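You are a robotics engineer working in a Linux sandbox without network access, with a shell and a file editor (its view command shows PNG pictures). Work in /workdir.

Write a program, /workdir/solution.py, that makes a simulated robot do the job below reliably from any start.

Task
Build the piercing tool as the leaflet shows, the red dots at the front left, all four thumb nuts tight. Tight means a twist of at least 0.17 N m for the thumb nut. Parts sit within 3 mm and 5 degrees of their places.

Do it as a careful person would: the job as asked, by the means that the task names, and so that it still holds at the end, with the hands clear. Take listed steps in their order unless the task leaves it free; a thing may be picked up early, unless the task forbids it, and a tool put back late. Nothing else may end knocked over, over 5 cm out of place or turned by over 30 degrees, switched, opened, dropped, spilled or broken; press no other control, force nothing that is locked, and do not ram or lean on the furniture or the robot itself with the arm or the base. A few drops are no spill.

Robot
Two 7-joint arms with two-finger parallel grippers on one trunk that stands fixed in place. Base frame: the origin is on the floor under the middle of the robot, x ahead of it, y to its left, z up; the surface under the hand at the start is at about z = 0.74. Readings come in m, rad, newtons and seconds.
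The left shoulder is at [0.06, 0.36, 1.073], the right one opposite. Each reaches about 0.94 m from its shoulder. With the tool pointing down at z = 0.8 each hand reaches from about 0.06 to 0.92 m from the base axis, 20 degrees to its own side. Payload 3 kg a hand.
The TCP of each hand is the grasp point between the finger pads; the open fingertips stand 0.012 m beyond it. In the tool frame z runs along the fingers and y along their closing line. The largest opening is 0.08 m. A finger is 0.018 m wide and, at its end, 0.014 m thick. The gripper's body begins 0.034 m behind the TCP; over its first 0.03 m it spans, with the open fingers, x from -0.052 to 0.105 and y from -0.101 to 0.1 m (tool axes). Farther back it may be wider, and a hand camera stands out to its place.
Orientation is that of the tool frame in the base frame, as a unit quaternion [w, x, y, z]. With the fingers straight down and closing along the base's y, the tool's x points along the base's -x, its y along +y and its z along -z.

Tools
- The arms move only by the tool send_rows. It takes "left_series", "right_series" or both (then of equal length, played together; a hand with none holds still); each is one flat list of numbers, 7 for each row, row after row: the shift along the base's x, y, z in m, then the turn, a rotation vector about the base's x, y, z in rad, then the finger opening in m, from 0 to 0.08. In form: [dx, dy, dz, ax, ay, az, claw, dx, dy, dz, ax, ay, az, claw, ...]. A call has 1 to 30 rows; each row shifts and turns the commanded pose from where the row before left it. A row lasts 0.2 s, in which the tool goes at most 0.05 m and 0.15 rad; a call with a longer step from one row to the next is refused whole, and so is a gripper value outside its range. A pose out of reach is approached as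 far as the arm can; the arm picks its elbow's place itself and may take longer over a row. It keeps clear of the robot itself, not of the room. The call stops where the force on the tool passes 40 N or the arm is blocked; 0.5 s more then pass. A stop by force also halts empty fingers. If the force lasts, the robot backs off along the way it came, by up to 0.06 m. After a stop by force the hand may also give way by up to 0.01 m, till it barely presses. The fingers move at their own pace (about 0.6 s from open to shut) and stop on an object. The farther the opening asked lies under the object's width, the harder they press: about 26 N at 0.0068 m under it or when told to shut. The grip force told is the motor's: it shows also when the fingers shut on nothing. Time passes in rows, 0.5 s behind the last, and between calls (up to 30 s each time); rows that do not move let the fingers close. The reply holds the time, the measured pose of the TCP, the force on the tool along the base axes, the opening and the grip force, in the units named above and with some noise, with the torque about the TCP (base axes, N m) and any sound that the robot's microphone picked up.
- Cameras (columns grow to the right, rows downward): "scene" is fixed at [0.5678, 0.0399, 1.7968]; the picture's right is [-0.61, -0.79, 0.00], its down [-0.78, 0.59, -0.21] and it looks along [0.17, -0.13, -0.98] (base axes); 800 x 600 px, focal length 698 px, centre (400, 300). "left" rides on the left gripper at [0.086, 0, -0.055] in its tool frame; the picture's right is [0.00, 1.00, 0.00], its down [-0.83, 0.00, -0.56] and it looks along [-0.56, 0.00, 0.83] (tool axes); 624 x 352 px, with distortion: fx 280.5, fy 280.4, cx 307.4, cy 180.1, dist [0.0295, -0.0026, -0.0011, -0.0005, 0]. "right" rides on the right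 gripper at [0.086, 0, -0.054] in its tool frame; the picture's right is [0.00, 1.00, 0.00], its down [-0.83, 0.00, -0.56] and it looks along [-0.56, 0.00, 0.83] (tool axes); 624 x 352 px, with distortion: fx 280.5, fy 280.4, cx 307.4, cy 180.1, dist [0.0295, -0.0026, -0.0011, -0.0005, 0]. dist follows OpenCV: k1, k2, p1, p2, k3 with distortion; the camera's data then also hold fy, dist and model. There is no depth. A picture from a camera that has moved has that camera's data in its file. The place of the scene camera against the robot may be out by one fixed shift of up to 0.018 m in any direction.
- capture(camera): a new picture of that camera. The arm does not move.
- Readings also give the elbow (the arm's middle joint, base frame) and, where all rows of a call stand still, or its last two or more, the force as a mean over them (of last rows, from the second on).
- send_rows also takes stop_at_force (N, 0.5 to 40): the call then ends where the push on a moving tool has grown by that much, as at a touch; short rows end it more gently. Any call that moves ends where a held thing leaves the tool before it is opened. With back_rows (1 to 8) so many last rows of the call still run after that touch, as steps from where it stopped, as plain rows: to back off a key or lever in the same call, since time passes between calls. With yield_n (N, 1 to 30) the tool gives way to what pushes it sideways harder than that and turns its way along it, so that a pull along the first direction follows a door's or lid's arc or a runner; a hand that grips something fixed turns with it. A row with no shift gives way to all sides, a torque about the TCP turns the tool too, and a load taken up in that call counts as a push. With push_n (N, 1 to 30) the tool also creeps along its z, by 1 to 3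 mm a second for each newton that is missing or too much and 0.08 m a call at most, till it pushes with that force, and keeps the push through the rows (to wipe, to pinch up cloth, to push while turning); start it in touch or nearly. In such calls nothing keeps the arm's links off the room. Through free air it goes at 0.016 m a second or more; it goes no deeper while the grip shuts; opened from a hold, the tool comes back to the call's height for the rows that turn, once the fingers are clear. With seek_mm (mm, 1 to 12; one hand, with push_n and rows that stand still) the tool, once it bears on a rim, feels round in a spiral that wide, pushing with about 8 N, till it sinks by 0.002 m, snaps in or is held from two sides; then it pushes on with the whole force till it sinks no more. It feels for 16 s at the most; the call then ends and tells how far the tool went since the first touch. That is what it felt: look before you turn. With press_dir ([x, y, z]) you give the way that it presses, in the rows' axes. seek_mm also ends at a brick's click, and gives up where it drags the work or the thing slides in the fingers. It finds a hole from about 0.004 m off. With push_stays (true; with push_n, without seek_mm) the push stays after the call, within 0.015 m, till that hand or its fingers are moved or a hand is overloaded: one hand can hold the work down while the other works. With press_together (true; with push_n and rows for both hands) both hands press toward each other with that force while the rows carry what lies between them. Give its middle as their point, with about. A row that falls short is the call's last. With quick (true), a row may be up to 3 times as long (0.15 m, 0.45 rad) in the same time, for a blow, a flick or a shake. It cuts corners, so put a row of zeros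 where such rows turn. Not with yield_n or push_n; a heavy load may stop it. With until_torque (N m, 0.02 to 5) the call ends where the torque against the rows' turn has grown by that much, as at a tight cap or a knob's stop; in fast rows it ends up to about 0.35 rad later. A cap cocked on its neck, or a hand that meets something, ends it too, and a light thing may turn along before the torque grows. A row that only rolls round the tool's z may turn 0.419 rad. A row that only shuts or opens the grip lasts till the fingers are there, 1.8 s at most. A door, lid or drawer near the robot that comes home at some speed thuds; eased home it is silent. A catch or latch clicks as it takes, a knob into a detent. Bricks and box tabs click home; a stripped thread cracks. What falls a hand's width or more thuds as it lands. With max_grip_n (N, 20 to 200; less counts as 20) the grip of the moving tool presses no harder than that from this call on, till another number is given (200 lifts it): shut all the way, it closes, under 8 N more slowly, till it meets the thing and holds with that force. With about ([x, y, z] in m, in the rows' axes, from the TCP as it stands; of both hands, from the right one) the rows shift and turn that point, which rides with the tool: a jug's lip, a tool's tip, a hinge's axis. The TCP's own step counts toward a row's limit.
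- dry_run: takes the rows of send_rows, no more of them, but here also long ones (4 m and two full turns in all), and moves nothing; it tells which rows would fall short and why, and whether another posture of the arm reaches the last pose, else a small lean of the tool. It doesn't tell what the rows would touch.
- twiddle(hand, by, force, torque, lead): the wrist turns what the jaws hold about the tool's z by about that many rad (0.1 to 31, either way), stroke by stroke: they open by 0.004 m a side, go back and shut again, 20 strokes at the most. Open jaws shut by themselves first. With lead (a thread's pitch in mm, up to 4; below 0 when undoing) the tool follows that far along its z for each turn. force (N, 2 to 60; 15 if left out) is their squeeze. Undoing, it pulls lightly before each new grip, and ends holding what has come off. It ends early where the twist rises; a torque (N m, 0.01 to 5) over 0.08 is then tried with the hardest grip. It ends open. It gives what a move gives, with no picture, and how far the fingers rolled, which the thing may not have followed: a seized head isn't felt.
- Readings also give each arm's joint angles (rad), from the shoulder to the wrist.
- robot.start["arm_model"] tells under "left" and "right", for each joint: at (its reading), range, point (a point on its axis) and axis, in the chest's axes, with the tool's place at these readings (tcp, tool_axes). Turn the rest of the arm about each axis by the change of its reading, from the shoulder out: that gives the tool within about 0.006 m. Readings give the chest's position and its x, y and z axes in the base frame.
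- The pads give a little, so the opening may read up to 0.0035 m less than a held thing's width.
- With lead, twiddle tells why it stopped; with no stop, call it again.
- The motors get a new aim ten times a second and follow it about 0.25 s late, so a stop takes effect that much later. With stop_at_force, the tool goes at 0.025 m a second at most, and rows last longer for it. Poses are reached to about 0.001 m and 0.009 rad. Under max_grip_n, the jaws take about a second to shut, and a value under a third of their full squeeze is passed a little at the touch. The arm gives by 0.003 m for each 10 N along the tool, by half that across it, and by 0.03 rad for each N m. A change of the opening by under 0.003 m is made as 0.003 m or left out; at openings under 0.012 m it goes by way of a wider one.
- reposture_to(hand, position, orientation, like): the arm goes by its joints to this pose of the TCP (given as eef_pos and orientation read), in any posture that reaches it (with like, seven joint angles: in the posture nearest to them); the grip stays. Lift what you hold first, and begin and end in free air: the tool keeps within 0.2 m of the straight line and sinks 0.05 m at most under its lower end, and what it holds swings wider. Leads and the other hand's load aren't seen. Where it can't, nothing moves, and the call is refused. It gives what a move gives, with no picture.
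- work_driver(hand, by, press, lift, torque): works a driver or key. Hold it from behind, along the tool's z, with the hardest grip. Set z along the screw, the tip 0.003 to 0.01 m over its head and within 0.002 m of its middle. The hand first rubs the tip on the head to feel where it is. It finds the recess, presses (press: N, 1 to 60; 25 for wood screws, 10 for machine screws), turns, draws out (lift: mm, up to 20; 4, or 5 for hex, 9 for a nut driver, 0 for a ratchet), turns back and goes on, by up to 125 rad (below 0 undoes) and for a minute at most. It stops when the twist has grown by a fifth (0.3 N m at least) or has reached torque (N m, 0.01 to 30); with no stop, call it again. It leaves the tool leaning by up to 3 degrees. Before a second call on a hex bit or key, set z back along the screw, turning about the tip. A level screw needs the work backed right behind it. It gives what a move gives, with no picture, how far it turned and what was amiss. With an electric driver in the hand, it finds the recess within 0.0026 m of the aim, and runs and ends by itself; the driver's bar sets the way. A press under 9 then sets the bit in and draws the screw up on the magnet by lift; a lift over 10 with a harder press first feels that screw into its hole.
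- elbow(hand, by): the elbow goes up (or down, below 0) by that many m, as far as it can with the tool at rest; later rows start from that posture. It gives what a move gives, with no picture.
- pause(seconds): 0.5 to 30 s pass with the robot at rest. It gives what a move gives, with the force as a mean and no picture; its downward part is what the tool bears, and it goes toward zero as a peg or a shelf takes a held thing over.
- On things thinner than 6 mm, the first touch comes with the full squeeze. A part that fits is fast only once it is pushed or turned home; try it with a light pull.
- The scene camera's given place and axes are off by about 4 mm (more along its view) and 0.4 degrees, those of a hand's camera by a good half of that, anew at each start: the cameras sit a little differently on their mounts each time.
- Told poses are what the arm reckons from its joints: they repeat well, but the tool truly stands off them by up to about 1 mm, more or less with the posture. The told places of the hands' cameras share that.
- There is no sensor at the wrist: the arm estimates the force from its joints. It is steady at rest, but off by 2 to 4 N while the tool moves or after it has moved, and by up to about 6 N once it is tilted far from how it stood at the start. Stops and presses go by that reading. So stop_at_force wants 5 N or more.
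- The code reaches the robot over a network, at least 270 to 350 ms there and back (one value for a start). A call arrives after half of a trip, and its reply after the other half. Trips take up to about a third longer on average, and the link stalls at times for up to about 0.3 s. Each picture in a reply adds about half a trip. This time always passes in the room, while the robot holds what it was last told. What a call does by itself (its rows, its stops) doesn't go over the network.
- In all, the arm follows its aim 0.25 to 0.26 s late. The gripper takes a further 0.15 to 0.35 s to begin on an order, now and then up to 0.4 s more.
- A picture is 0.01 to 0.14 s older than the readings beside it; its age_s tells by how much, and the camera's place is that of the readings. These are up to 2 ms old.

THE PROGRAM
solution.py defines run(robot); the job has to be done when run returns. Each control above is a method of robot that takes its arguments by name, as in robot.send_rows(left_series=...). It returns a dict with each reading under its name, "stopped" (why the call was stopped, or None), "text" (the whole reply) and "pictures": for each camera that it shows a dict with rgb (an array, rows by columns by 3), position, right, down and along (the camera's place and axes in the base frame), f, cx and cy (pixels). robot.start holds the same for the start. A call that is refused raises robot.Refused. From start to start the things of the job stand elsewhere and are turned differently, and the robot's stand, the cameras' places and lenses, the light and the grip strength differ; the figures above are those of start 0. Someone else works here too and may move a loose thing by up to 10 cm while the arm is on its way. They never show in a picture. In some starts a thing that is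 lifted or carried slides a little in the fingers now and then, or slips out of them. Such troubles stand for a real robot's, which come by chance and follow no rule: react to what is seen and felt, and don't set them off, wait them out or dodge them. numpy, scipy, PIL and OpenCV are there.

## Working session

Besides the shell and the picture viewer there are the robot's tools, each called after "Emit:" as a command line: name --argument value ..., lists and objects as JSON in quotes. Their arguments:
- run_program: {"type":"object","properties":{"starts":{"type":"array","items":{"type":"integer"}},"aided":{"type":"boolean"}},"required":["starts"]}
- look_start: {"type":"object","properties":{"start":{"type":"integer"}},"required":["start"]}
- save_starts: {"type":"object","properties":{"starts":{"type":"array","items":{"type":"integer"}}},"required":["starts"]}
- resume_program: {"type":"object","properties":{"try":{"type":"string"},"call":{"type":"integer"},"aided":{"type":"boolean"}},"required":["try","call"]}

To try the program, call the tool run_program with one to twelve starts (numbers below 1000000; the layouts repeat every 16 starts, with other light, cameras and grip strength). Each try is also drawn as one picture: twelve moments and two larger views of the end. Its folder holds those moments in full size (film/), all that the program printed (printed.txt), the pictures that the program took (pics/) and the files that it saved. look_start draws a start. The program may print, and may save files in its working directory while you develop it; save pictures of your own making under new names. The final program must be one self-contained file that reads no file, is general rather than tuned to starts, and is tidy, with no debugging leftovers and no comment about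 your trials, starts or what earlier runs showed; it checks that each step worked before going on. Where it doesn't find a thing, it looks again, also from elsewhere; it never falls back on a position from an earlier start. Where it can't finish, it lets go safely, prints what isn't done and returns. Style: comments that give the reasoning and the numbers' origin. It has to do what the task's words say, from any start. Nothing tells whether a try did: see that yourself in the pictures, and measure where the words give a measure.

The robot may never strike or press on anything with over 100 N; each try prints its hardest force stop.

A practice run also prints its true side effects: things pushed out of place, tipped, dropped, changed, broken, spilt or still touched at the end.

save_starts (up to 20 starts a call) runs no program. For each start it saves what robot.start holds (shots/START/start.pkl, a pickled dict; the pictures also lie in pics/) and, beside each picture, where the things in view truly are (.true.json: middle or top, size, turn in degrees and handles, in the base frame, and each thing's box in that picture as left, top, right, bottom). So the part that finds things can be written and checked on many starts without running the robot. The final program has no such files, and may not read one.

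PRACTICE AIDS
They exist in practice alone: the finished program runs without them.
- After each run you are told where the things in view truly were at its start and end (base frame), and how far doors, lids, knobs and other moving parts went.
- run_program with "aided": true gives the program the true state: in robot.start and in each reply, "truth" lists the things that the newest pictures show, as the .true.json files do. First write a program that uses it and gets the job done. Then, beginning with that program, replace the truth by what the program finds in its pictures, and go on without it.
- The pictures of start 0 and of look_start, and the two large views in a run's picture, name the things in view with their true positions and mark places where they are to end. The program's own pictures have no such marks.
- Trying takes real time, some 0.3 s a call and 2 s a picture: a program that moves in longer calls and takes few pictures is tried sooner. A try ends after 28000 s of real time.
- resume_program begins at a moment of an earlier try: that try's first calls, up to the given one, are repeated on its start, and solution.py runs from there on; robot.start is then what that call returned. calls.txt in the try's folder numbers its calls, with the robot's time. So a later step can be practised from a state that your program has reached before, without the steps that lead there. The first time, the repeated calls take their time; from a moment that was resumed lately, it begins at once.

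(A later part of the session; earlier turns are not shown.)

```bash
cd /workdir && cat src/40_arm.py src/50_bench.py
```

```text
# ---------------------------------------------------------------- arms

FINGERS_DOWN = np.diag([-1.0, 1.0, -1.0])


def tool_axes(yaw, tilt=0.0):
    """The hand camera looks along yaw; a positive tilt raises it and makes it look down."""
    return turn(UP * yaw) @ turn([0, tilt, 0]) @ FINGERS_DOWN


class Link:
    """The connection to the robot, with its newest readings."""

    def __init__(self, robot):
        self.robot = robot
        self.readings = robot.start

    def call(self, control, **arguments):
        try:
            reply = getattr(self.robot, control)(**arguments)
        except self.robot.Refused as refusal:
            raise Setback(f"the robot refused {control}: {refusal}") from refusal
        self.readings = {**self.readings, **reply}
        return reply


class Arm:
    # From the arm model: the wrist joint lies 207 mm behind the TCP and 88 mm beside the
    # tool's axis, and the stretched arm holds it 719 mm from the shoulder.
    WRIST_BACK, WRIST_ASIDE, STRETCH = 207.0, 88.0, 719.0
    # The last joint's range of -209 to 119 degrees, less a margin for tilted poses.
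    ROLL_MIDDLE, ROLL_SPAN = -45 * DEG, 150 * DEG

    def __init__(self, link, side):
        self.link, self.side = link, side
        self.sign = 1 if side == "left" else -1
        self.shoulder = np.array([60.0, 360.0 * self.sign, 1073.0])
        self.aim = self.pose
        self.opening = 80.0
        self.mount = Mount()
        self.load = None  # the part in the fingers
        self.grip = None  # its pose in the tool frame
        self.origin = None  # and its pose before it was taken
        self.start_joints = self.reading("joint angles").tolist()

    def reading(self, name):
        return np.asarray(self.link.readings[f"{self.side}_{name}"], float)

    @property
    def pose(self):
        w, x, y, z = self.reading("orientation")
        return frame(1000 * self.reading("eef_pos"), Rotation.from_quat([x, y, z, w]).as_matrix())

    @property
    def width(self):
        return 1000 * float(self.reading("gripper_width"))

    @property
    def force(self):
        return self.reading("wrist_force")

    def distance(self, part):
        return norm((part.middle - self.shoulder)[:2])

    def wrist(self, pose):
        ahead = pose[:3, 2]
        flange = pose[:3, 3] - self.WRIST_BACK * ahead
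        home = self.shoulder - flange
        return flange + self.WRIST_ASIDE * unit(home - (home @ ahead) * ahead)

    def posture(self, pose):
        """A pose's lean from straight down and its yaw, unwrapped as the last joint has it."""
        lean = swing(-UP, pose[:3, 2])
        yaw = heading(-(turn(-lean) @ pose[:3, 0]))
        middle = heading(pose[:3, 3] - self.shoulder) + self.sign * self.ROLL_MIDDLE
        return lean, middle + wrapped(yaw - middle), abs(wrapped(yaw - middle))

    def spare_reach(self, pose):
        """How many mm the arm could still stretch at a pose; below 0 it cannot get there."""
        if self.posture(pose)[2] > self.ROLL_SPAN:
            return -np.inf
        return self.STRETCH - norm(self.wrist(pose) - self.shoulder)

    def between(self, start, end, step, spin=0.13):
        """Poses on the way, a row apart, that turn the way round which the last joint allows."""
        (lean0, yaw0, _), (lean1, yaw1, _) = self.posture(start), self.posture(end)
        shift = end[:3, 3] - start[:3, 3]
        angle = np.hypot(yaw1 - yaw0, norm(lean1 - lean0))
        count = int(np.ceil(max(norm(shift) / step, angle / spin, 1e-6)))
        return [frame(start[:3, 3] + k * shift,
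                      turn(lean0 + k * (lean1 - lean0)) @ tool_axes(yaw0 + k * (yaw1 - yaw0)))
                for k in np.arange(1, count + 1) / count]

    def path(self, goals, *steps):
        poses = [self.aim]
        for goal in goals:
            poses += self.between(poses[-1], goal, *steps)
        return poses

    def rows(self, poses):
        return [[*(b[:3, 3] - a[:3, 3]) / 1000, *turn_vector(b[:3, :3] @ a[:3, :3].T),
                 self.opening / 1000] for a, b in zip(poses, poses[1:])]

    def can_work_at(self, *poses):
        """Ask the robot, since a strongly leaning hand brings joints to their limits. For a
        margin, the poses asked for lean by an eighth more."""
        poses = [pivoted(pose, pose[:3, 3], self.posture(pose)[0] / 8) for pose in poses]
        goals = [shifted(pose, UP * height) for pose in poses for height in (50, -5, 50)]
        series = {f"{self.side}_series": np.ravel(self.rows(self.path(goals, 400, 0.7))).tolist()}
        return "every row is in reach" in self.link.call("dry_run", **series)["text"]

    def relax(self):
        """Bring the elbow back to its usual place; the hand has to be in free air."""
        self.link.call("reposture_to", hand=self.side, like=self.start_joints,
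                       position=self.reading("eef_pos").tolist(),
                       orientation=self.reading("orientation").tolist())
        self.aim = self.pose

    def send(self, rows, **options):
        """Play rows. Returns why the robot stopped early, or None."""
        options[f"{self.side}_series"] = np.ravel(rows).tolist()
        reply = self.link.call("send_rows", **options)
        stopped = reply["stopped"] or next((key for key in reply if "out of reach" in key), None)
        if stopped:
            self.aim = self.pose
            if "left the tool" in stopped:
                raise Setback("what was held has slipped out")
        return stopped

    def move(self, *goals, step=40.0, opening=None, **options):
        """Go through the goals in turn. Returns why the robot stopped early, or None."""
        if opening is not None:
            self.opening = float(np.clip(opening, 0, 80))
        path = self.path(goals, step)
        for done in range(0, len(path) - 1, 30):
            piece = path[done:done + 31]
            self.aim = piece[-1]
            if stopped := self.send(self.rows(piece), **options):
                return stopped
        return None

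    def settle(self, goal, within):
        """Trim the pose by its readings, since joint friction leaves it up to 1 mm off."""
        for _ in range(3):
            miss = goal[:3, 3] - self.pose[:3, 3]
            if norm(miss[:2]) < within and abs(miss[2]) < 1:
                break
            self.aim = self.pose
            self.move(goal)

    def rise(self, height, **options):
        return self.move(shifted(self.aim, UP * height), **{"step": 8, **options})

    def seek(self):
        """Feel round for a hole with the load; the spiral also shakes a jammed part loose."""
        self.send([0] * 6 + [self.opening / 1000], push_n=8, seek_mm=2.5, press_dir=[0, 0, -1])
        self.aim = self.pose

    def ratchet(self, angle, opening):
        """Two strokes: shut, roll clockwise, open, roll back. Still rows let the arm catch up."""
        still, roll = np.zeros(6), np.append(np.zeros(3), self.aim[:3, 2] * angle / 5)
        rows = [[*row, width / 1000] for way, width in ((1, 0), (-1, opening))
                for row in [still, *[way * roll] * 5, still]]
        self.opening = opening
        return self.send(rows * 2)

    def feels_twist(self, torque):
        """Turn what is between the fingers a little; True if it resists with that torque."""
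        reply = self.link.call("twiddle", hand=self.side, by=0.7, force=60, torque=torque)
        self.aim, self.opening = self.pose, self.width
        return "torque" in (reply["stopped"] or "")

    def set_fingers(self, opening):
        self.move(self.aim, opening=opening)

    def holds(self, span):
        """The pads give by up to 3.5 mm, so the opening reads less than the width held."""
        return -3.5 < self.width - span < 1.2

    @property
    def loaded(self):
        """Whether the load is still between the fingers."""
        return self.holds(Part(self.load.shape, self.grip).span(np.eye(4)))

    def look(self):
        picture = self.link.call("capture", camera=self.side)["pictures"][self.side]
        return View(picture, self.mount, self.pose, self.width)


# ---------------------------------------------------------------- the bench

class Bench:
    """The things on the table and the two arms that move among them."""

    # Camera places (x, y, z) with yaw and tilt in degrees. They show each spot from three sides
    # or more, and their spread of yaws lays bare how the camera sits on the hand.
    LOOKOUTS = {
        "right": [(580, -110, 1030, 0, 10), (690, 20, 1010, -55, 10), (760, -260, 1010, -75, 10),
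                  (740, -460, 1010, -90, 10), (580, -520, 1030, 0, 10), (580, -330, 1030, 0, 10),
                  (760, -620, 1020, 80, 10), (760, -390, 1010, 90, 10), (760, -450, 1030, 160, 15),
                  (870, -200, 1040, 170, 22)],
        "left": [(580, 330, 1030, 0, 10), (580, 160, 1030, 0, 10), (590, -10, 1030, 0, 10),
                 (695, -15, 1010, 50, 10), (750, 170, 1010, 65, 10), (750, 460, 1010, -95, 10),
                 (760, 270, 1010, -95, 10), (760, 300, 1030, -170, 15), (870, 130, 1040, -185, 22)],
    }
    CAMERA = np.array([86.0, 0.0, -55.0])  # in the tool frame

    def __init__(self, robot):
        link = Link(robot)
        self.left, self.right = Arm(link, "left"), Arm(link, "right")
        self.mounts = [self.left.mount, self.right.mount]
        self.bolster = Part(BOLSTER)  # its shape grows with all that is built in
        self.parts = []  # what is known to stand on the table, or is in a hand
        self.missing = [self.bolster] + [Part(shape) for kind in KINDS for shape in kind]
        self.strays = set()  # what has been lost from sight, and may have turned over since
        self.overview = []  # the views of the last look round
        self.first_views, self.first_places = [], []  # how it all was before anything was moved
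        # Each look round is taken from other places: a shift, and a turn in degrees.
        self.detours = itertools.cycle([((0, 0, 0), 0), ((-20, 45, -25), 18),
                                        ((-20, -45, -25), -18)])

    def loose(self, *shapes):
        return [part for part in self.parts if part.shape in shapes]

    def needed(self, shape):
        if not self.loose(shape):
            raise Setback(f"the {shape.name} has not been found")
        return self.loose(shape)

    def clearance(self, arm, pose, opening, ignore=()):
        """The least gap in mm between the arm at a pose, with its load, and anything else."""
        cloud = np.vstack([np.zeros((1, 3))] + [
            part.skin for part in self.parts
            if part is not arm.load and part not in ignore
            and norm(part.middle - pose[:3, 3]) < part.shape.radius + 300])
        gaps = [carry(pose, HAND_CORNERS)[:, 2].min() - TABLE]
        # The forearm is 55 mm in radius, and forks 75 mm to one side to hold the wrist joint.
        wrist = arm.wrist(pose)
        for end in (wrist, wrist + 75 * unit(np.cross(wrist - pose[:3, 3], pose[:3, 2]))):
            if end[2] < 950:  # nothing stands above 875 mm
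                forearm = unit(arm.shoulder - end)
                nearest = end + ((cloud - end) @ forearm).clip(0)[:, None] * forearm
                gaps.append(min(norm(cloud - nearest).min(), end[2] - TABLE) - 55)
        local = carry(inverse(pose), cloud)
        for solids in (finger_solids(opening), HAND_BODY):
            solids = np.array(solids)
            middles, halves = solids[:, :3], solids[:, 3:6] + 15
            near = local[((local > (middles - halves).min(0))
                          & (local < (middles + halves).max(0))).all(1)]
            gaps.append(distance_to(solids, near).min(initial=15))
        return min(gaps)

    def load_clearance(self, arm, pose):
        if not arm.load:
            return 50.0
        at = pose @ arm.grip
        # Someone may have moved a low part into the way; most are 14 mm high or less.
        gaps = [carry(at, np.vstack(arm.load.shape.hulls))[:, 2].min() - TABLE - 14]
        for part in self.parts:
            if part is not arm.load and norm(part.middle - at[:3, 3]) < part.shape.radius + 130:
                local = carry(inverse(at), part.skin)
                gaps.append(distance_to(arm.load.shape.solids, local).min())
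        return min(gaps)

    def park(self, arm):
        """Draw an arm back behind the table's edge, out of the other's way and light."""
        rest = frame((400, 450 * arm.sign, 1050), tool_axes(0))
        if norm(arm.aim[:3, 3] - rest[:3, 3]) > 20:
            arm.move(shifted(arm.aim, UP * max(0, 950 - arm.aim[2, 3])), rest, step=48)

    def travel(self, arm, goal, opening=None):
        """Go up, across at the least height that leaves 12 mm to everything, and down."""
        self.park(self.right if arm is self.left else self.left)
        sweep = (arm.width if arm.load else 0, max(arm.width, opening or 0))
        # An empty hand would pass over a spring that someone has moved. A load is kept low, where
        # a fall does it less harm.
        lowest = goal[2, 3] if arm.load else max(goal[2, 3], TABLE + SPRING.height + 22)
        for level in np.arange(lowest, 1100, 10):
            start, end = (shifted(at, UP * max(0, level - at[2, 3])) for at in (arm.aim, goal))
            if all(self.load_clearance(arm, pose) > 12 and self.clearance(arm, pose, sweep) > 12
                   for pose in [end, start] + arm.between(start, end, 15)):
                break
        # Separate calls keep the corners sharp.
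        stopped = level - arm.aim[2, 3] > 2 and arm.move(start, step=25)
        stopped = stopped or arm.move(end, opening=opening, step=25 if arm.load else 45)
        miss = inverse(end) @ arm.pose
        if norm(miss[:3, 3]) > 1.5 or norm(turn_vector(miss[:3, :3])) > 0.015:
            arm.aim = arm.pose
        if not stopped and not np.allclose(arm.aim, goal):
            stopped = arm.move(goal, step=12, stop_at_force=15)
        if stopped or norm(arm.pose[:3, 3] - goal[:3, 3]) > 5:
            arm.aim = arm.pose
            raise Setback(f"the {arm.side} arm did not get to its goal ({stopped})")

    def look_round(self):
        views = []
        shift, spin = next(self.detours)
        for arm in (self.right, self.left):
            for x, y, z, yaw, tilt in self.LOOKOUTS[arm.side]:
                axes = tool_axes((yaw + spin) * DEG, tilt * DEG)
                pose = frame(np.add((x, y, z), shift) - axes @ self.CAMERA, axes)
                if arm.spare_reach(pose) > 5:
                    self.travel(arm, pose, opening=80)
                    views.append(arm.look())
        return views

    def relocate(self, part, views, roughly=False):
        """Correct a part's place by new pictures; False if it does not show near there.

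        A thing that was pulled or has rolled is known only roughly: to 10 mm and 15 degrees.
        """
        others, bed = [other for other in self.parts if other is not part], part.bed
        spins = (0, -6, 6, -12, 12, -18, 18) if roughly else (0,)
        # A plate's long sides match wherever it lies along them.
        slides = (0,) if part.shape.round else (0, -8, 8, -16, 16)
        poses = [bed @ flat(x, 0, 0, spin * DEG) @ inverse(bed) @ part.pose
                 for x, spin in itertools.product(slides, spins)]
        # A far-reaching fit may catch on a shadow's edge, so the near one is always tried too.
        edges, paint, trial = max((trial_fits(part.shape, poses, views, others, far)[0]
                                   for far in [(), (16, 12)][:1 + roughly]), key=first)
        # Dark parts in the hand's shadow have faint edges, and steel mirrors other colours.
        if edges > 0.45 or (part.shape.round and edges > 0.2 and edges + paint / 2 > 0.5):
            part.pose = trial.pose
            return True
        return False

    def find_bolster(self, views):
        """Its many edges also show how the cameras sit, which the small parts then need."""
        rest = BOLSTER.resting(0)
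        for place in itertools.islice(proposals(BOLSTER, rest, views, []), 3):
            trial = Part(self.bolster.shape, place @ rest)
            errors = [mount.error for mount in self.mounts]
            fit([trial], views, mounts=self.mounts, reaches=(12, 9, 6, 4, 3, 2))
            slid = [trial.pose @ flat(x, 0, 0) for x in range(-32, 33, 8)]
            trial = trial_fits(trial.shape, slid, views, [])[0][2]
            fit([trial], views, mounts=self.mounts)
            if support(trial, views)[0] > 0.5:
                self.bolster.pose = trial.pose
                return self.note_found([self.bolster])
            for mount, error in zip(self.mounts, errors):
                mount.error = error
        raise Setback("the bolster is not to be seen")

    def note_found(self, parts):
        self.parts += parts
        self.missing = [part for part in self.missing if part not in parts]

    def note_lost(self, part):
        self.parts.remove(part)
        self.missing.append(part)
        self.strays.add(part)

    def check(self, arm, part, roughly=False):
        """Look at a part from where the hand is, and correct its place."""
        if not self.relocate(part, [arm.look()], roughly):
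            raise Setback(f"the {part.name} does not show where it should be")

    def rests(self, wanted):
        """How and on what the wanted parts may be resting: as laid out, or as they fell."""
        shape = wanted[0].shape
        rests = [(0, STAND_FLOOR, stand) for stand in self.loose(STAND) if shape in PUNCHES]
        last_seen = [part.middle for part in wanted if part.pose is not None]
        if not last_seen:
            return rests or [(0, TABLE, None)]
        bases = [(TABLE, None)] + [
            (TABLE + deck, part) for part in self.parts for deck in part.shape.decks
            if floor_plan([part])(np.array(last_seen)).min() < 40]
        return rests + [(tilt, *base) for base in bases for tilt in shape.tilts]

    def is_clutter(self, trial, edges):
        """Whether a sighting showed nearly as well at first, when no part was there."""
        if not self.first_views or floor_plan(self.first_places)(trial.middle) < 10:
            return False
        before = trial_fits(trial.shape, [trial.pose], self.first_views, self.first_places)
        return edges - before[0][0] < 0.2

    def take_stock(self, views):
        """Check what is known, and search for the rest."""
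        for part in list(self.parts):
            # Seen from all round, an upright part bears out half of its edges or more.
            if not (self.relocate(part, views) and support(part, views, self.parts)[0] > 0.52
                    and (part.tumbled or dot_shows(part, views))):
                self.note_lost(part)
        if self.bolster in self.missing:
            self.find_bolster(views)
        for kind in KINDS:
            if wanted := [part for part in self.missing if part.shape in kind]:
                rests = self.rests(wanted)
                self.note_found(search(wanted, views, self.parts, rests, self.is_clutter))
        fit(self.parts, views, mounts=self.mounts, reaches=(3, 2, 1.5, 1.5))

    def survey(self):
        """Look the table over, and again from other places while something is missing."""
        for _ in range(3):
            self.overview = self.look_round()
            self.take_stock(self.overview)
            if not self.missing:
                break
        else:
            print("not to be seen: " + ", ".join(part.name for part in self.missing))
        if not self.first_views and not self.missing:
            self.first_views = self.overview
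            self.first_places = [Part(part.shape, part.pose) for part in self.parts]
```

```bash
cd /workdir && cat src/60_handling.py src/65_righting.py
```

```text
# ---------------------------------------------------------------- handling

def grip_axes_over(point, yaw, tilt):
    """The tool pose whose lowest fingertip corner is level with a point, the TCP above it."""
    drop = 12 * np.cos(tilt) + 9 * abs(np.sin(tilt))
    return frame(point + UP * drop, tool_axes(yaw, tilt))


# How far above a part's underside the fingertips end. What lies lower has to stay free to go
# into its hole; on a spring, the palm has to stay above the pillars (112 mm).
TIP_HEIGHT = {DIE_PLATE: 2.5, STRIPPER: 2, HOLDER: 2.5, BACKING: 6, SPACER: 2.5, NUT: 3,
              SPRING: 46, **dict.fromkeys(BUTTONS, 9), **dict.fromkeys(PUNCHES, 45.5)}
SLACK = 10.0  # how much wider than a part the fingers open beside it
# Spreads for a fit along the level, closing and upright axes of a grip. The pads centre and square
# a part, and the table set its height. It can slide down, and a plate can also swivel.
IN_HAND = np.array([1, 0.15, 0.3, 0.005, 0.02, 0.005])
SUNK = np.array([1e-3, 1e-3, 5, 1e-5, 1e-5, 1e-5])
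SWIVELLED = np.array([4, 0.15, 4, 0.005, 0.15, 0.005])


class Handler(Bench):
    """Taking parts up and putting them down."""

    ROOM = 22.0  # kept free round a part for a finger, with a margin

    def __init__(self, robot):
        super().__init__(robot)
        self.reserved = []  # where things are to go, so that nothing is put down there
        self.barred = []  # where the present load could not be put down

    def arms_for(self, part):
        """The arms, first the one on the side where the part's kind is laid out."""
        on_left = part.shape.round and part.shape is not NUT
        return [self.left, self.right] if on_left else [self.right, self.left]

    def free_spots(self, part, arm, keep_off=()):
        """Places within easy reach and with room for the fingers all round, nearest first."""
        to_parts = floor_plan([other for other in self.parts if other is not part])
        to_area = floor_plan([*self.reserved, *self.barred, *keep_off])
        spots = area_grid(10, TABLE).reshape(-1, 3)
        # An upright hand reaches 800 mm from its shoulder; the table begins at x = 540.
        spots = spots[(norm((spots - arm.shoulder)[:, :2]) < 765)
                      & (spots[:, 1] > AREA_LOW[1] + 90) & (spots[:, 1] < AREA_HIGH[1] - 90)]
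        rolling = part.tumbled and part.shape.round
        body = rod(part.shape.height + 10, 0, 0) if rolling else part.shape.solids[0]
        rim, options = outline(body, 0, 8)[0], []
        for spin in [0] if part.shape.round else np.arange(-90, 91, 30) * DEG:
            yaw = heading(part.bed[:3, 0]) + spin
            points = spots[:, None] + carry(flat(0, 0, 0, yaw), rim)
            room = np.minimum(to_parts(points), to_area(points) - 4).min(1)
            cost = norm(spots - part.middle) + 60 * abs(spin) + 8 * (36 - room).clip(0)
            good = (room > self.ROOM + 2) & (points[..., 0].min(1) > 575)
            options += [(c, spot, yaw) for c, spot in zip(cost[good], spots[good])]
        chosen = []
        for _, spot, yaw in sorted(options, key=first):
            if all(norm(spot - other) > 25 for other, other_yaw in chosen if other_yaw == yaw):
                chosen.append((spot, yaw))
                yield flat(*spot, yaw)

    def room_down_to(self, arm, tool, part, span, least):
        """The narrowest gap on a hand's way down to a part, or 0 if that is not over the least."""
        gaps = []
        for height in range(0, 120, 15):  # the finished tool is 134 mm high
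            gaps.append(self.clearance(arm, shifted(tool, UP * height), span + SLACK, [part]))
            if gaps[-1] <= least:
                return 0
        return min(gaps)

    def best_hold(self, arm, part, pose, tilt, offset, yaws):
        """The best of the yaws for holding a part that is at a pose, as (merit, tool pose)."""
        shape = part.shape
        point = carry(pose, (offset, 0, TIP_HEIGHT[shape]))
        best = -np.inf, None
        for yaw in yaws:
            tool = grip_axes_over(point, yaw, tilt)
            spare = min(arm.spare_reach(tool), arm.spare_reach(shifted(tool, 60 * UP)))
            ease = min(spare, 30) / 15 - arm.posture(tool)[2] / 3
            if spare > 7 and ease + 8 > best[0]:
                gap = self.room_down_to(arm, tool, part, shape.width, max(0.7, best[0] - ease))
                if gap:
                    best = ease + min(gap, 8), tool
        return best

    def plan(self, arm, part, start, goal, upright_yaw=None):
        """(merit, tool pose for taking, tool pose for placing) for moving a part, or None.

        Tilting the hand, or gripping a plate off its middle, adds reach. With upright_yaw the
        hand has to end upright and at that yaw.
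        """
        shape, plans = part.shape, []
        tilts = [0, 12, 20, 28, 35] if shape.round else [0, 8, 14, 20]
        if shape.round and goal[2, 3] < TABLE + 1:
            tilts += [-12, -20]  # leans away from the tall tool, but sees too flat for seating
        holds = [(0, 0)] if shape.round else list(itertools.product((0, 6, 12), (0, np.pi)))
        for tilt in np.array(tilts if upright_yaw is None else [0]) * DEG:
            for offset, end in holds:
                cost = max(8 * tilt, -30 * tilt) + 0.15 * offset
                if plans and max(plan[0] for plan in plans) > 20 - cost:
                    continue
                ends = []
                for pose in (start, goal):
                    yaws = ALL_ROUND if shape.round else [heading(pose[:3, 0]) + end]
                    if pose is goal and upright_yaw is not None:
                        yaws = [upright_yaw]
                    ends.append(self.best_hold(arm, part, pose, tilt, offset * np.cos(end), yaws))
                    if ends[-1][1] is None:
                        break
                else:
                    plans.append((ends[0][0] + ends[1][0] - cost, ends[0][1], ends[1][1]))
        return max(plans, key=first, default=None)

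    def over(self, arm, tool, least):
        """The lowest pose over another down to which the fingers are free to open and shut."""
        for height in range(130, least, -5):
            if self.clearance(arm, shifted(tool, UP * (height - 5)), (20, 80)) < 5:
                return shifted(tool, UP * height)
        return shifted(tool, UP * least)

    def close_views(self, arm, point, tool, height, spins=(90, -90, 180)):
        """Views of a point: first from over a tool pose, then from as many sides as can be."""
        yaw = arm.posture(tool)[1]
        sides = [grip_axes_over(point, yaw + spin * DEG, 0) for spin in spins]
        for pose in (self.over(arm, pose, height) for pose in [tool, *sides]):
            if arm.spare_reach(pose) > 3:
                self.travel(arm, pose, opening=80)
                yield arm.look()

    def inspect(self, arm, part, tool, height, roughly):
        """Correct a part's place from over a pose, or from other sides if it is hidden there."""
        views = []
        for view in self.close_views(arm, part.middle, tool, height):
            views.append(view)
            if self.relocate(part, views, roughly):
                return
        raise Setback(f"the {part.name} does not show where it should be")

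    def grasp(self, arm, part, tool):
        """Look at a part from close by, and shut the fingers on it."""
        before, span, height = part.pose, part.span(tool), 50 if part.tumbled else 30
        self.inspect(arm, part, tool, height, roughly=part.tumbled)
        if part.shape.round and np.sin(part.tilt) < 0.1:
            tool = shifted(tool, part.pose[:3, 3] - before[:3, 3])
        else:
            tool = part.pose @ inverse(before) @ tool
        if norm(turn_vector(arm.aim[:3, :3].T @ tool[:3, :3])) > 0.3:
            self.travel(arm, self.over(arm, tool, 30))
        arm.set_fingers(part.breadth(tool) + SLACK)
        if arm.move(shifted(tool, UP * (height - 5)), tool, step=4, stop_at_force=10):
            raise Setback(f"the fingers met something on the way to the {part.name}")
        arm.settle(tool, within=0.7)
        arm.set_fingers(0)
        if not arm.holds(span):
            raise Setback(f"the fingers shut to {arm.width:.0f} mm on the {part.name}")

    def take(self, arm, part, tool):
        self.grasp(arm, part, tool)
        held = UP * TIP_HEIGHT[part.shape] if not part.tumbled else part.shape.centre
        grip, arm.origin = inverse(arm.pose) @ part.pose, part.pose
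        if not part.shape.round:
            held = part.shape.solids[0, :3]
            grip = squared(grip, carry(grip, held), np.array([0, 1, 0]))
            arm.origin = squared(part.pose, part.middle, UP)
        # The pads have centred and squared it.
        arm.load, arm.grip = part, shifted(grip, (0, -carry(grip, held)[1], 0))
        if arm.rise(15, step=5) or not arm.loaded:
            raise Setback(f"the {part.name} did not come up")

    def measure_grip(self, arm, view):
        """See how the load sits in the fingers; returns how far it has slid down."""
        part, far = arm.load, (12, 8, 5, 3, 2, 1.5)
        part.pose, closing = arm.pose @ arm.grip, arm.pose[:3, 1]
        was_up, expected = part.pose[:3, :3] @ arm.origin[2, :3], part.pose
        axes = np.column_stack([np.cross(closing, was_up), closing, was_up])
        if part.shape.round:
            # One view cannot tell a small part's sinking from a shift, so it takes a clear case.
            others = [other for other in self.parts if other is not part]
            sunk, deep = (Part(part.shape, shifted(part.pose, UP * by)) for by in (0, -5))
            for trial in (sunk, deep):
                fit([trial], [view], others, SUNK, reaches=far if trial is sunk else far[2:])
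            seen = [np.dot(support(trial, [view], others), (1, 0.5)) for trial in (sunk, deep)]
            if seen[1] > seen[0] + 0.25:
                sunk = deep
            if sunk.middle[2] < part.middle[2] - 1.5:
                part.pose = sunk.pose
            fit([part], [view], self.parts, IN_HAND, axes, reaches=(4, 3, 2, 1.5))
        else:
            fit([part], [view], self.parts, SWIVELLED, axes, reaches=far)
        if support(part, [view], self.parts)[0] > 0.15:
            arm.grip = inverse(arm.pose) @ part.pose
        if not arm.loaded:
            raise Setback(f"the {part.name} has slipped out")
        return (expected - arm.pose @ arm.grip)[2, 3]

    @staticmethod
    def tool_for(arm, place, tool):
        """The tool pose, near the given one, that brings the load onto a place."""
        spin = heading((inverse(place) @ tool @ arm.grip)[:3, 0]) if arm.load.shape.round else 0
        return place @ flat(0, 0, 0, spin) @ inverse(arm.grip)

    def homes(self, part):
        """A punch's hole in the stand, which is a safer place for it than on its tip."""
        was = {other.shape: other.pose for other in self.first_places}
        return [stand.pose @ inverse(was[STAND]) @ was[part.shape] for stand in self.loose(STAND)
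                if was and part.shape in PUNCHES and not self.barred]

    def put_down(self, arm, place, tool):
        part, there = arm.load, Part(arm.load.shape, place)
        base = there.bed[2, 3]
        depth = 0 if base < TABLE + 1 else TABLE + STAND.height - base
        self.barred.append(there)  # unless it proves to be free
        self.travel(arm, shifted(self.tool_for(arm, place, tool), UP * (depth + 12)))
        self.measure_grip(arm, arm.look())
        tool = self.tool_for(arm, place, tool)
        arm.move(shifted(tool, UP * (depth + 5)), shifted(tool, UP * -1.5), step=2, stop_at_force=6)
        # If it stops short in a second place as well, it just hangs lower than it seemed to.
        if arm.pose[2, 3] - tool[2, 3] > 6 and len(self.barred) == 1:
            raise Setback(f"something is in the way where the {part.name} was to be put down")
        self.barred.clear()
        part.pose = arm.pose @ arm.grip
        part.settle(part.tilt, base)
        self.release(arm)
        above = tool if depth else grip_axes_over(part.middle, arm.posture(arm.aim)[1], 0)
        self.inspect(arm, part, above, 40, roughly=True)

    @staticmethod
    def release(arm):
        arm.set_fingers(arm.width + SLACK)
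        arm.load = None
        arm.rise(25)

    def fits(self, arm, part, tool, span):
        """Whether an arm gets to a pose, with room to open the fingers that hold a part."""
        return (min(arm.spare_reach(tool), arm.spare_reach(shifted(tool, 60 * UP))) > 7
                and self.room_down_to(arm, tool, part, span, 1.5) > 0)

    def let_go(self, arm):
        """Empty a hand without dropping anything, and lift it clear."""
        arm.aim, part = arm.pose, arm.load
        if part:
            part.pose = arm.pose @ arm.grip
        if part and arm.loaded:
            arm.rise(max(15, 900 - arm.aim[2, 3]), step=4, stop_at_force=20)
            # It goes down the same way up as it was taken, which is known to clear the table.
            rest = inverse(Part(part.shape, arm.origin).bed) @ arm.origin
            homes = self.homes(part) if rest[2, 2] > 0.9 else []
            for spot in itertools.chain(homes, self.free_spots(part, arm)):
                for spin in ALL_ROUND[::3] if part.shape.round else [0]:
                    place = spot @ flat(0, 0, 0, spin) @ rest
                    if self.fits(arm, part, tool := place @ inverse(arm.grip), arm.width):
                        return self.put_down(arm, place, tool)
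            raise Setback(f"there is no room to put the {part.name} down")
        if part:
            arm.load = None
            self.note_lost(part)
            self.barred.clear()
        arm.set_fingers(arm.width + SLACK)
        arm.rise(max(0, 900 - arm.aim[2, 3]))


# ---------------------------------------------------------------- setting fallen parts up

class Way(NamedTuple):
    """A way to take a fallen part and put it down. The poses refer to the part's bed."""
    taking: np.ndarray  # of the tool
    placing: np.ndarray  # of the tool
    place: np.ndarray  # of the part
    span: float  # between the pads


def headroom(tool):
    """How far the hand is above z = 0, where its roughly known body counts 2 mm less."""
    fingertips = carry(tool, [(-9, 0, 12), (9, 0, 12)])
    return min(fingertips[:, 2].min(), carry(tool, HAND_CORNERS)[:, 2].min() - 2)


def ways_up(shape, tilt):
    """Ways, best first, to turn a lying part up by swinging the hand about its closing line.

    Close to the table the hand has only some 80 degrees of swing. So a squat part may be let go
    askew, by up to 0.4 of the angle at which it would tip over. An upturned one takes two swings.
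    """
    lying, goal = shape.resting(tilt, 0), 0
    tipping = np.arctan2(2 * shape.solids[-1, 3], shape.height)
    if tilt > 135 * DEG:
        goal, tipping = 90 * DEG, 25 * DEG  # for a nut on its rim, which is 10 mm wide
    places = [(share, shape.resting(goal + share * tipping, 0))
              for share in ([0] if shape in PUNCHES else [0, 0.2, 0.4])]
    axis = carry(lying, np.outer(np.arange(2 * shape.solids[0, 2] - shape.top, shape.top), UP))
    ways = []
    for yaw, lean in itertools.product((0, np.pi), np.arange(12, 55, 4) * DEG):
        options = []
        for x, z in itertools.product(range(-8, 34, 2), (1.5, 3, 6, 10)):
            taking = grip_axes_over(np.array([x, 0, z]), yaw, lean * np.cos(yaw))
            # So many mm of the body's axis lie between the pads.
            pinched = (abs(carry(inverse(taking), axis) - 3 * UP) < 9).all(1).sum()
            for share, place in places if pinched > 4 else ():
                placing = place @ inverse(lying) @ taking
                if (room := min(headroom(taking), headroom(placing))) > 1.2:
                    steepest = max(lean, np.arccos(-placing[2, 2]))
                    merit = min(pinched, 10) / 2 + min(room, 4) - 4 * share - 6 * steepest
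                    options.append((merit, Way(taking, placing, place, shape.width)))
        ways += sorted(options, key=first, reverse=True)[:1]
    return [way for _, way in sorted(ways, key=first, reverse=True)]


def ways_aside(shape, tilt):
    """Ways to move a lying part as it lies: gripped across, or by its ends beside an obstacle."""
    lying, ways = shape.resting(tilt, 0), []
    body = carry(lying, shape.solids[0, :3])
    holds = [(yaw, (body[0], 0)) for yaw in (0, 180)]
    if abs(np.cos(tilt)) < 0.2:
        holds += [(yaw, (0, y)) for y in (0, -5, 5) for yaw in (90, -90)]
    for lean, (yaw, point) in itertools.product((0, 15, 28, -15), holds):
        tool = grip_axes_over(np.append(point, max(2, body[2] - 7)), yaw * DEG, lean * DEG)
        ways.append(Way(tool, tool, lying, Part(shape, lying).span(tool)))
    return ways


def plate_ways(shape, lying, place):
    """Ways, best first, to take a plate from one pose to another with the same sides along y."""
    plate, ways = Part(shape, lying), []
    for yaw, lean in itertools.product((0, np.pi), np.arange(-55, 56, 5) * DEG):
        options = []
        # The depths suit a plate that lies flat, stands on edge or stands on end.
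        for x, depth in itertools.product((0, -6, 6, -12, 12), (6.5, 8.5, 12, 17, 33, 65, 72)):
            taking = grip_axes_over(plate.crown + (x, 0, -depth), yaw, lean)
            placing = place @ inverse(lying) @ taking
            off_middle = norm(carry(taking, 3 * UP) - plate.middle)
            steepest = max(abs(lean), np.arccos(-placing[2, 2].clip(-1)))
            if off_middle < 20 and steepest < 56 * DEG:
                to_plate = distance_to(HAND_BODY, carry(inverse(taking), plate.skin)).min() - 2
                if (room := min(headroom(taking), headroom(placing), to_plate)) > 1.2:
                    merit = min(room, 4) / 4 + min(to_plate, 5) / 2 - off_middle / 3 - 6 * steepest
                    options.append((merit, Way(taking, placing, place, plate.span(taking))))
        ways += sorted(options, key=first, reverse=True)[:1]
    return [way for _, way in sorted(ways, key=first, reverse=True)]


def beds_under(part):
    """The beds from which a part may be taken, best first."""
    if part.shape.round:
        # An upturned part has no front, and either end of a spacer or spring will do for its top.
        two_ended = part.shape in (SPACER, SPRING)
        spins = ALL_ROUND[::3] if part.upturned else (0, np.pi) if two_ended else (0,)
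        return [part.bed @ flat(0, 0, 0, spin) for spin in spins]
    # A plate's bed leans with it, but sideways only as far as the wide palm can follow.
    level = Part(part.shape, squared(part.pose, part.middle, UP))
    lean, ahead = turn_vector(part.pose[:3, :3] @ level.pose[:3, :3].T), level.bed[:3, 0]
    rolls = dict.fromkeys(np.clip(lean @ ahead, -most * DEG, most * DEG) for most in (20, 10, 0))
    return [pivoted(level.bed, part.middle, lean + (roll - lean @ ahead) * ahead) for roll in rolls]


class Righter(Handler):
    """A round part that slips out of the fingers mostly falls over, and a plate now and then."""

    def takings(self, part, pose, ways):
        """(arm, way, bed) for each of the ways that is open while a part is at a pose."""
        there = Part(part.shape, pose)
        for arm, way, bed in itertools.product(self.arms_for(part), ways, beds_under(there)):
            if self.fits(arm, part, tool := bed @ way.taking, there.breadth(tool)):
                yield arm, way, bed

    def new_beds(self, part, arm, keep_off):
        """Free beds, first those across the arm: the wrist bends most freely to the side."""
        for spot in itertools.islice(self.free_spots(part, arm, keep_off), 40):
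            bearing = heading(spot[:3, 3] - arm.shoulder)
            if part.shape.round:
                for angle in (105, -105, 80, -80, 130, -130, 55, -55, 155, -155):
                    yield flat(*spot[:3, 3], bearing + angle * DEG)
            elif abs(along(bearing) @ spot[:3, 0]) < 0.6 or part.shape is HOLDER:
                yield from (spot, spot @ flat(0, 0, 0, np.pi))

    def move_fallen(self, part, ways, beds_for, next_ways=None):
        """Take a fallen part in one of the ways to one of an arm's beds, where one of the next
        ways is open; False if no hand can."""
        def suits(bed):
            return self.fits(arm, part, bed @ way.placing, way.span) and (
                not next_ways or any(self.takings(part, bed @ way.place, next_ways[:3])))

        for arm, way, old in self.takings(part, part.pose, ways):
            if not arm.can_work_at(old @ way.taking):
                continue
            for new in itertools.islice(filter(suits, beds_for(arm)), 6):
                if arm.can_work_at(old @ way.taking, new @ way.placing):
                    if part.shape.round:
                        part.pose = old @ part.shape.resting(part.tilt, 0)
                    self.take(arm, part, old @ way.taking)
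                    self.put_down(arm, new @ way.place, new @ way.placing)
                    self.park(arm)
                    arm.relax()
                    return True
        return False

    def set_up(self, part, keep_off):
        """Turn a fallen part up, or else lay it where there is room for that."""
        def in_stand(_):
            return [home @ flat(0, 0, 0, spin)
                    for home in self.homes(part) for spin in ALL_ROUND[::2]]

        def on_table(arm):
            return self.new_beds(part, arm, keep_off)

        if not part.shape.round:
            return self.set_plate_up(part, on_table)
        up = ways_up(part.shape, part.tilt)
        last_swing = ways_up(part.shape, 90 * DEG) if part.upturned else up
        plans = [(up, on_table), (ways_aside(part.shape, part.tilt), on_table, last_swing)]
        if self.homes(part) or part.upturned:
            plans.insert(0, (up, on_table, last_swing) if part.upturned else (up, in_stand))
        return any(self.move_fallen(part, *plan) for plan in plans)

    def set_plate_up(self, plate, beds_for):
        """One on edge is tipped over. An upturned one is swung onto its end, and then down."""
        shape = plate.shape
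        level = Part(shape, squared(plate.pose, plate.middle, UP))
        lying = inverse(level.bed) @ level.pose
        # Tipped off its edge, it is to end up in the middle of the bed.
        aside = shifted(lying, (0, lying[1, 2] * (shape.width + shape.top) / 2, 0))
        plans = [(plate_ways(shape, lying, aside), beds_for)]
        if level.upturned or level.on_end:
            quarter = turn((0, -90 * DEG, 0))
            standing = lying if level.on_end else shape.laid(quarter @ lying[:3, :3], 0)
            down = plate_ways(shape, standing, shape.laid(quarter @ standing[:3, :3], 0))
            swings = [(down, beds_for)] if level.on_end else [
                (plate_ways(shape, lying, shape.laid(axes @ lying[:3, :3], 0)), beds_for, down)
                for axes in (quarter, quarter.T)]
            plans = swings + [(*plans[0], down)]
        if not (self.tip_flat(plate) or any(self.move_fallen(plate, *plan) for plan in plans)):
            return False
        if not plate.tumbled:
            self.note_lost(plate)  # a new search makes sure of its top and of its left end
            self.survey()
        return True

    def tip_flat(self, plate):
        """Push a plate off its long edge onto its underside; False if that cannot be done here."""
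        face, width = plate.pose[:3, 2], plate.shape.width
        foot = plate.pose[:3, 3] - UP * width / 2
        fallen = Part(plate.shape, pivoted(plate.pose, foot, swing(face, UP)))
        room = floor_plan([part for part in self.parts if part is not plate])(fallen.skin).min()
        if abs(plate.pose[2, 1]) < 0.998 or room < 15 or fallen.skin[:, 0].min() < 565:
            return False
        for arm, tilt, yaw in itertools.product(self.arms_for(plate), (0, 15), ALL_ROUND[::9]):
            tool = grip_axes_over(plate.crown + 30 * face - 9 * UP, heading(face) + yaw, tilt * DEG)
            # The pushed face rises as the plate tips, and the fingers rise with it.
            way = [shifted(tool, rise * UP - by * face) for by, rise in ((0, 0), (12, 0), (55, 4))]
            if all(self.fits(arm, plate, pose, span=0) for pose in way):
                self.inspect(arm, plate, tool, 50, roughly=True)
                self.travel(arm, tool, opening=0)
                arm.move(*way[1:], step=2, stop_at_force=15)
                arm.rise(25)
                plate.pose = fallen.pose
                return True
        return False

    def check_ends(self, button):
        """See which way up a button stands; False if it cannot be seen from enough sides."""
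        arm = min(self.arms_for(button), key=lambda arm: arm.distance(button))
        tool = grip_axes_over(button.middle, -np.pi, 0)
        views = list(self.close_views(arm, button.middle, tool, 20, range(45, 360, 45)))
        if len(views) < 3:
            return False
        if not self.relocate(button, views, roughly=True):
            raise Setback(f"the {button.name} does not show where it should be")
        upturned = chamfer_is_up(button, views, [p for p in self.parts if p is not button])
        button.settle(np.pi * upturned, button.bed[2, 3])
        if not upturned:
            self.strays.remove(button)
        return True
```

```bash
cd /workdir && cat src/70_arranging.py
```

```text
# ---------------------------------------------------------------- bringing things within reach

def pillar_feet(pose):
    return carry(pose, [(x, 0, 0) for x in PILLARS])


def ghosts(shape, poses):
    return [Part(shape, pose) for pose in poses]


def slide(pose, by):
    """The poses that a thing passes when it is pulled straight along the table."""
    return [shifted(pose, by * share) for share in np.linspace(0, 1, int(norm(by) / 10) + 2)]


def trail(pose, pillar, by):
    """The poses that the bolster passes when one pillar is pulled. Friction makes it swing
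    about a point 165 mm from that pillar (as measured), and that point trails behind."""
    x = PILLARS[pillar]
    foot, pivot = carry(pose, [(x, 0, 0), (x - 165 * np.sign(x), 0, 0)])
    poses = []
    for at in np.linspace(foot, foot + by, 10):
        outward = unit(at - pivot)
        pivot = at - 165 * outward
        poses.append(flat(*at - abs(x) * outward, heading(x * outward)))
    return poses


def walk(pose, site):
    """The poses that the bolster passes when its pillars are pulled to a site by turns."""
    poses = [pose]
    for pillar in (0, 1, 0):
        poses += trail(poses[-1], pillar, (pillar_feet(site) - pillar_feet(poses[-1]))[pillar])
    return poses


def touching(point, yaw, tilt, x=9, y=0):
    """The tool pose that sets a spot of the shut fingertips, by default their edge, on a point."""
    return frame(point, tool_axes(yaw, tilt)) @ frame((x, y, -12))


class Arranger(Righter):
    """The bolster starts beyond the left hand's reach, and the die plate and the punches beyond
    the reach of an upright hand. They are drawn nearer, after their way has been cleared."""

    def __init__(self, robot):
        super().__init__(robot)
        self.site = None
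        self.stand_drawn = False

    def movable(self):
        return [part for part in self.parts
                if part is not self.bolster and part.shape not in (STAND, *PUNCHES)]

    def in_the_way(self, area, parts):
        distance = floor_plan(area)
        return [part for part in parts if distance(part.skin[::3]).min() < self.ROOM]

    def set_aside(self, part, keep_off, suits=None):
        """Move a part to a free spot that suits; False if no hand can."""
        if part.tumbled:
            return self.set_up(part, keep_off)
        spots = itertools.islice(self.free_spots(part, self.arms_for(part)[0], keep_off), 100)
        for spot in itertools.islice(filter(suits, spots) if suits else spots, 12):
            for arm in self.arms_for(part):
                if plan := self.plan(arm, part, part.pose, spot):
                    self.take(arm, part, plan[1])
                    self.put_down(arm, spot, plan[2])
                    return True
        return False

    def make_room(self, part, keep_off):
        """Move a part's nearest neighbour well away; a tall one hinders from farther off."""
        def gap(other, pose):
            return to_part(carry(pose, other.shape.skin)).min() - 1.5 * other.shape.height

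        to_part = floor_plan([part])
        for other in sorted(self.movable(), key=lambda other: to_part(other.skin).min()):
            if other is not part and gap(other, other.pose) < self.ROOM and self.set_aside(
                    other, keep_off, lambda spot: gap(other, spot) > self.ROOM + 3):
                return True
        return False

    def free(self, part, keep_off=(), suits=None):
        """Get a part to a free spot, or else do something that helps towards that."""
        if self.set_aside(part, keep_off, suits):
            return
        cornered = self.in_the_way([self.bolster, *self.loose(STAND)], [part])
        if not (cornered or part.shape.round) and self.right.distance(part) > 785:
            return self.bring_plate(part)
        if not ((not cornered and self.make_room(part, keep_off))
                or self.rake(part) or self.make_room(part, keep_off)):
            raise Setback(f"no hand can get at the {part.name}")

    def clear(self, area, parts):
        for _ in self.parts:
            blocking = self.in_the_way(area, parts)
            if not blocking:
                return
            self.free(max(blocking, key=lambda part: part.shape.height), area)
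        raise Setback("the way cannot be cleared")

    def stand_pull(self):
        """How far to draw the stand: till its punches are 850 mm from the shoulder, which takes
        a tilt of 20 degrees, but well short of the 5 cm that it may end out of place."""
        farthest = max(map(self.left.distance, self.loose(*PUNCHES)), default=0)
        if self.stand_drawn or farthest < 864:
            return np.zeros(3)
        way = (self.left.shoulder - self.needed(STAND)[0].middle) * (1, 1, 0)
        return unit(way) * min(farthest - 850, 38)

    def stand_way(self):
        return ghosts(STAND, slide(self.needed(STAND)[0].pose, self.stand_pull()))

    def handy(self, site, spare):
        """Whether both hands, held upright, get over both studs with so many mm to spare."""
        return all(arm.spare_reach(frame(stud, tool_axes(0))) > spare
                   for stud in carry(site, [(x, 0, 50) for x in STUDS])
                   for arm in (self.left, self.right))

    def choose_site(self):
        """A place for the bolster where both hands get over both studs, with little in the way."""
        pose, to_stand, options = self.bolster.pose, floor_plan(self.stand_way()), []
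        for x, y in itertools.product(range(660, 741, 10), range(-40, 41, 10)):
            site = flat(x, y, TABLE, -np.pi / 2)
            if self.handy(site, 18):
                blocking = self.in_the_way(ghosts(BOLSTER, walk(pose, site)), self.movable())
                crowding = max(0, 45 - to_stand(Part(BOLSTER, site).skin).min())
                cost = sum(1 if part.shape.round else 3 for part in blocking) + crowding / 10
                options.append((cost + norm(site[:3, 3] - pose[:3, 3]) / 200, site))
        return min(options, key=first)[1]

    def pillar_hold(self, point, by):
        """An arm and a pose for gripping a pillar so that a pad, not friction, pushes it."""
        options = []
        for arm, tilt, side, askew in itertools.product(
                (self.right, self.left), (0, 10, 20, 28, 35), (-90, 90), range(-45, 46, 15)):
            tool = grip_axes_over(point, heading(by) + (side + askew) * DEG, tilt * DEG)
            spare = min(arm.spare_reach(shifted(tool, step)) for step in (0, by, 50 * UP))
            if spare > 7:
                # A nearly stretched arm is stiff, so its force comes with a jolt, and one that
                # pushes outward also bears down on the pillar.
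                outward = max(0, unit(by) @ along(heading(point - arm.shoulder)))
                cost = tilt / 20 + (askew / 20) ** 2 + max(0, 50 - spare) / 20 + 4 * outward ** 2
                options.append((cost + (norm(arm.aim[:3, 3] - point) > 300) / 2, arm, tool))
        for _, arm, tool in sorted(options, key=first):
            if all(self.clearance(arm, shifted(tool, share * by), 36, ignore) > 3
                   for share, ignore in [(0, []), (0.5, [self.bolster]), (1, [self.bolster])]):
                return arm, tool
        raise Setback("no hand can grip the bolster's pillar")

    def pull_pillar(self, pillar, by):
        bolster = self.bolster
        foot = pillar_feet(bolster.pose)[pillar]
        # With the fingertips 72 mm up the palm clears the pillar, and the bolster does not tip.
        arm, tool = self.pillar_hold(foot + 72 * UP, by)
        self.travel(arm, shifted(tool, 45 * UP), opening=80)
        self.check(arm, bolster)
        tool = shifted(tool, pillar_feet(bolster.pose)[pillar] - foot)
        if arm.move(tool, step=5, opening=36, stop_at_force=10):
            raise Setback("the fingers met something on the way to the pillar")
        arm.set_fingers(0)
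        # The arm gives 0.55 mm for each newton; it takes 20 N to draw the bolster lengthwise
        # and 13 N to swing one end round.
        lengthwise = abs(unit(by) @ bolster.pose[:3, 0])
        give = 0.55 * (13 + 7 * lengthwise)
        arm.move(shifted(tool, by + give * unit(by)), step=3)
        moved = (arm.pose[:3, 3] - tool[:3, 3]) * (1, 1, 0)
        arm.move(shifted(tool, moved), step=5)  # slacken, so that the hand does not spring on
        arm.set_fingers(36)
        arm.rise(45, step=10)
        arm.set_fingers(80)
        bolster.pose = trail(bolster.pose, pillar, moved)[-1]
        self.check(arm, bolster, roughly=True)

    def bring_bolster(self):
        if self.site is None:
            self.site = self.choose_site()
            self.reserved = [Part(BOLSTER, self.site), *self.stand_way()]
        self.clear(ghosts(BOLSTER, walk(self.bolster.pose, self.site)), self.movable())
        for _ in range(10):
            misses = pillar_feet(self.site) - pillar_feet(self.bolster.pose)
            if norm(misses).max() < (21 if self.handy(self.bolster.pose, 14) else 8):
                return
            pillar = 0 if norm(misses[0]) > min(12, norm(misses[1])) else 1
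            self.pull_pillar(pillar, misses[pillar] / np.ceil(norm(misses[pillar]) / 70))
        raise Setback("the bolster does not get to its site")

    def bring_stand(self):
        """Draw the stand by its middle punch, which does not turn it."""
        arm, stand, by = self.left, self.needed(STAND)[0], self.stand_pull()
        if not by.any():
            return
        self.clear(self.stand_way(), self.movable())
        punch = min(self.loose(*PUNCHES), key=lambda part: norm(part.middle - stand.middle))
        # At the very end of the reach, only the pads' front corners take the punch.
        holds = (self.best_hold(arm, punch, shifted(punch.pose, short * (unit(by) - UP)),
                                tilt * DEG, 0, ALL_ROUND)[1]
                 for tilt, short in ((20, 0), (28, 0), (35, 0), (42, 0), (42, 4), (42, 8)))
        tool = next((tool for tool in holds if tool is not None), None)
        if tool is None:
            raise Setback("the punch stand is out of reach")
        self.grasp(arm, punch, tool)
        self.stand_drawn = True
        arm.move(shifted(arm.aim, by), step=3)
        arm.set_fingers(punch.shape.width + SLACK)
        arm.rise(30)
        arm.set_fingers(80)
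        before, stand.pose = stand.pose, shifted(stand.pose, by)
        self.check(arm, stand, roughly=True)
        for punch in self.loose(*PUNCHES):
            punch.pose = stand.pose @ inverse(before) @ punch.pose

    def bring_plate(self, plate):
        """Draw a plate that is too far off to be gripped, by pressing the fingertips on it."""
        arm, options = self.right, []
        out = (plate.middle - arm.shoulder) * (1, 1, 0)
        others = [part for part in self.parts if part is not plate]
        for bearing in np.arange(-6, 7) * DEG:
            by = 772 * along(heading(out) + bearing) - out
            blocking = self.in_the_way(ghosts(plate.shape, slide(plate.pose, by)), others)
            fixed = sum(part not in self.movable() for part in blocking)
            options.append((100 * fixed + len(blocking) + norm(by) / 60, by))
        by = min(options, key=first)[1]
        self.clear(ghosts(plate.shape, slide(plate.pose, by)),
                   [part for part in self.movable() if arm.distance(part) < arm.distance(plate)])
        for tilt in (10, 20, 28, 35, 40):
            tool = touching(plate.crown, heading(out) + np.pi, tilt * DEG)
            if arm.spare_reach(shifted(tool, -3 * UP)) > 5:
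                break
        self.drag(arm, plate, tool, by)

    def open_ways(self, part):
        """The ways along which a part can be drawn, best first, each as six shifts."""
        others, skin = [other for other in self.parts if other is not part], part.skin
        flanks, to_others = skin[skin[:, 2] > skin[:, 2].min() + 2], floor_plan(others)
        options = []
        for angle in ALL_ROUND[::2]:
            for length in (30, 50) if part.shape.round else (30, 60, 100, 150, 200):
                way = np.linspace(0, length * along(angle), 6)
                if any(other.gap_to(flanks + step) < -1 for other in others for step in way[1:]):
                    break
                # Towards free space, but not towards the table's edge or out of reach.
                end, there = part.middle + way[-1], shifted(part.pose, way[-1])
                cost = (length / 4 - min(to_others(end), part.shape.width / 2 + 25)
                        + 3 * max(0, 590 - end[0]) + norm(end - self.bolster.middle) / 20)
                if not part.shape.round and self.plan(self.right, part, there, there):
                    cost -= 100  # one pull does it
                options.append((cost, way))
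        return [way for _, way in sorted(options, key=first)[:16]]

    def rake(self, part):
        """Draw a part out of a corner that is too tight for gripping it; False if no hand can."""
        # Pressed near its rear rim, a standing part does not tip.
        rear = part.shape.width / 2 - 3 if part.shape.round and np.sin(part.tilt) < 0.1 else 0
        ways = self.open_ways(part)
        for (tilt, x), share, way, y, arm, yaw in itertools.product(
                ((0, 0), (0, 6), (20, 9), (35, 9), (50, 9)), (1, 0.5) if rear else (0,), ways,
                (0, -9, 9), self.arms_for(part), ALL_ROUND[::3]):
            tool = touching(part.crown - share * rear * unit(way[-1]), yaw, tilt * DEG, x, y)
            if (all(self.fits(arm, part, shifted(tool, step), span=-SLACK) for step in way)
                    and arm.can_work_at(tool, shifted(tool, way[-1]))):
                self.drag(arm, part, tool, way[-1])
                return True
        return False

    def drag(self, arm, part, tool, by):
        """Press the shut fingertips on a part, which they touch at a pose, and draw it along."""
        before = part.middle
        self.inspect(arm, part, tool, 30, roughly=part.tumbled)
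        tool = shifted(tool, part.middle - before)
        arm.set_fingers(0)
        self.travel(arm, shifted(tool, 6 * UP))
        arm.settle(shifted(tool, 5 * UP), within=1)
        arm.move(shifted(tool, -6 * UP), step=1, stop_at_force=6)
        # 2 mm beyond the touch make some 4 N, and rubber grips a part better than the table does.
        start = shifted(tool, UP * (arm.pose[2, 3] - tool[2, 3] - 2))
        arm.move(start)
        arm.move(shifted(start, by), step=3, stop_at_force=20)
        by = (arm.pose - start)[:3, 3] * (1, 1, 0)
        arm.rise(20)
        part.pose = shifted(part.pose, by)
        self.inspect(arm, part, shifted(tool, by), 35, roughly=True)
```

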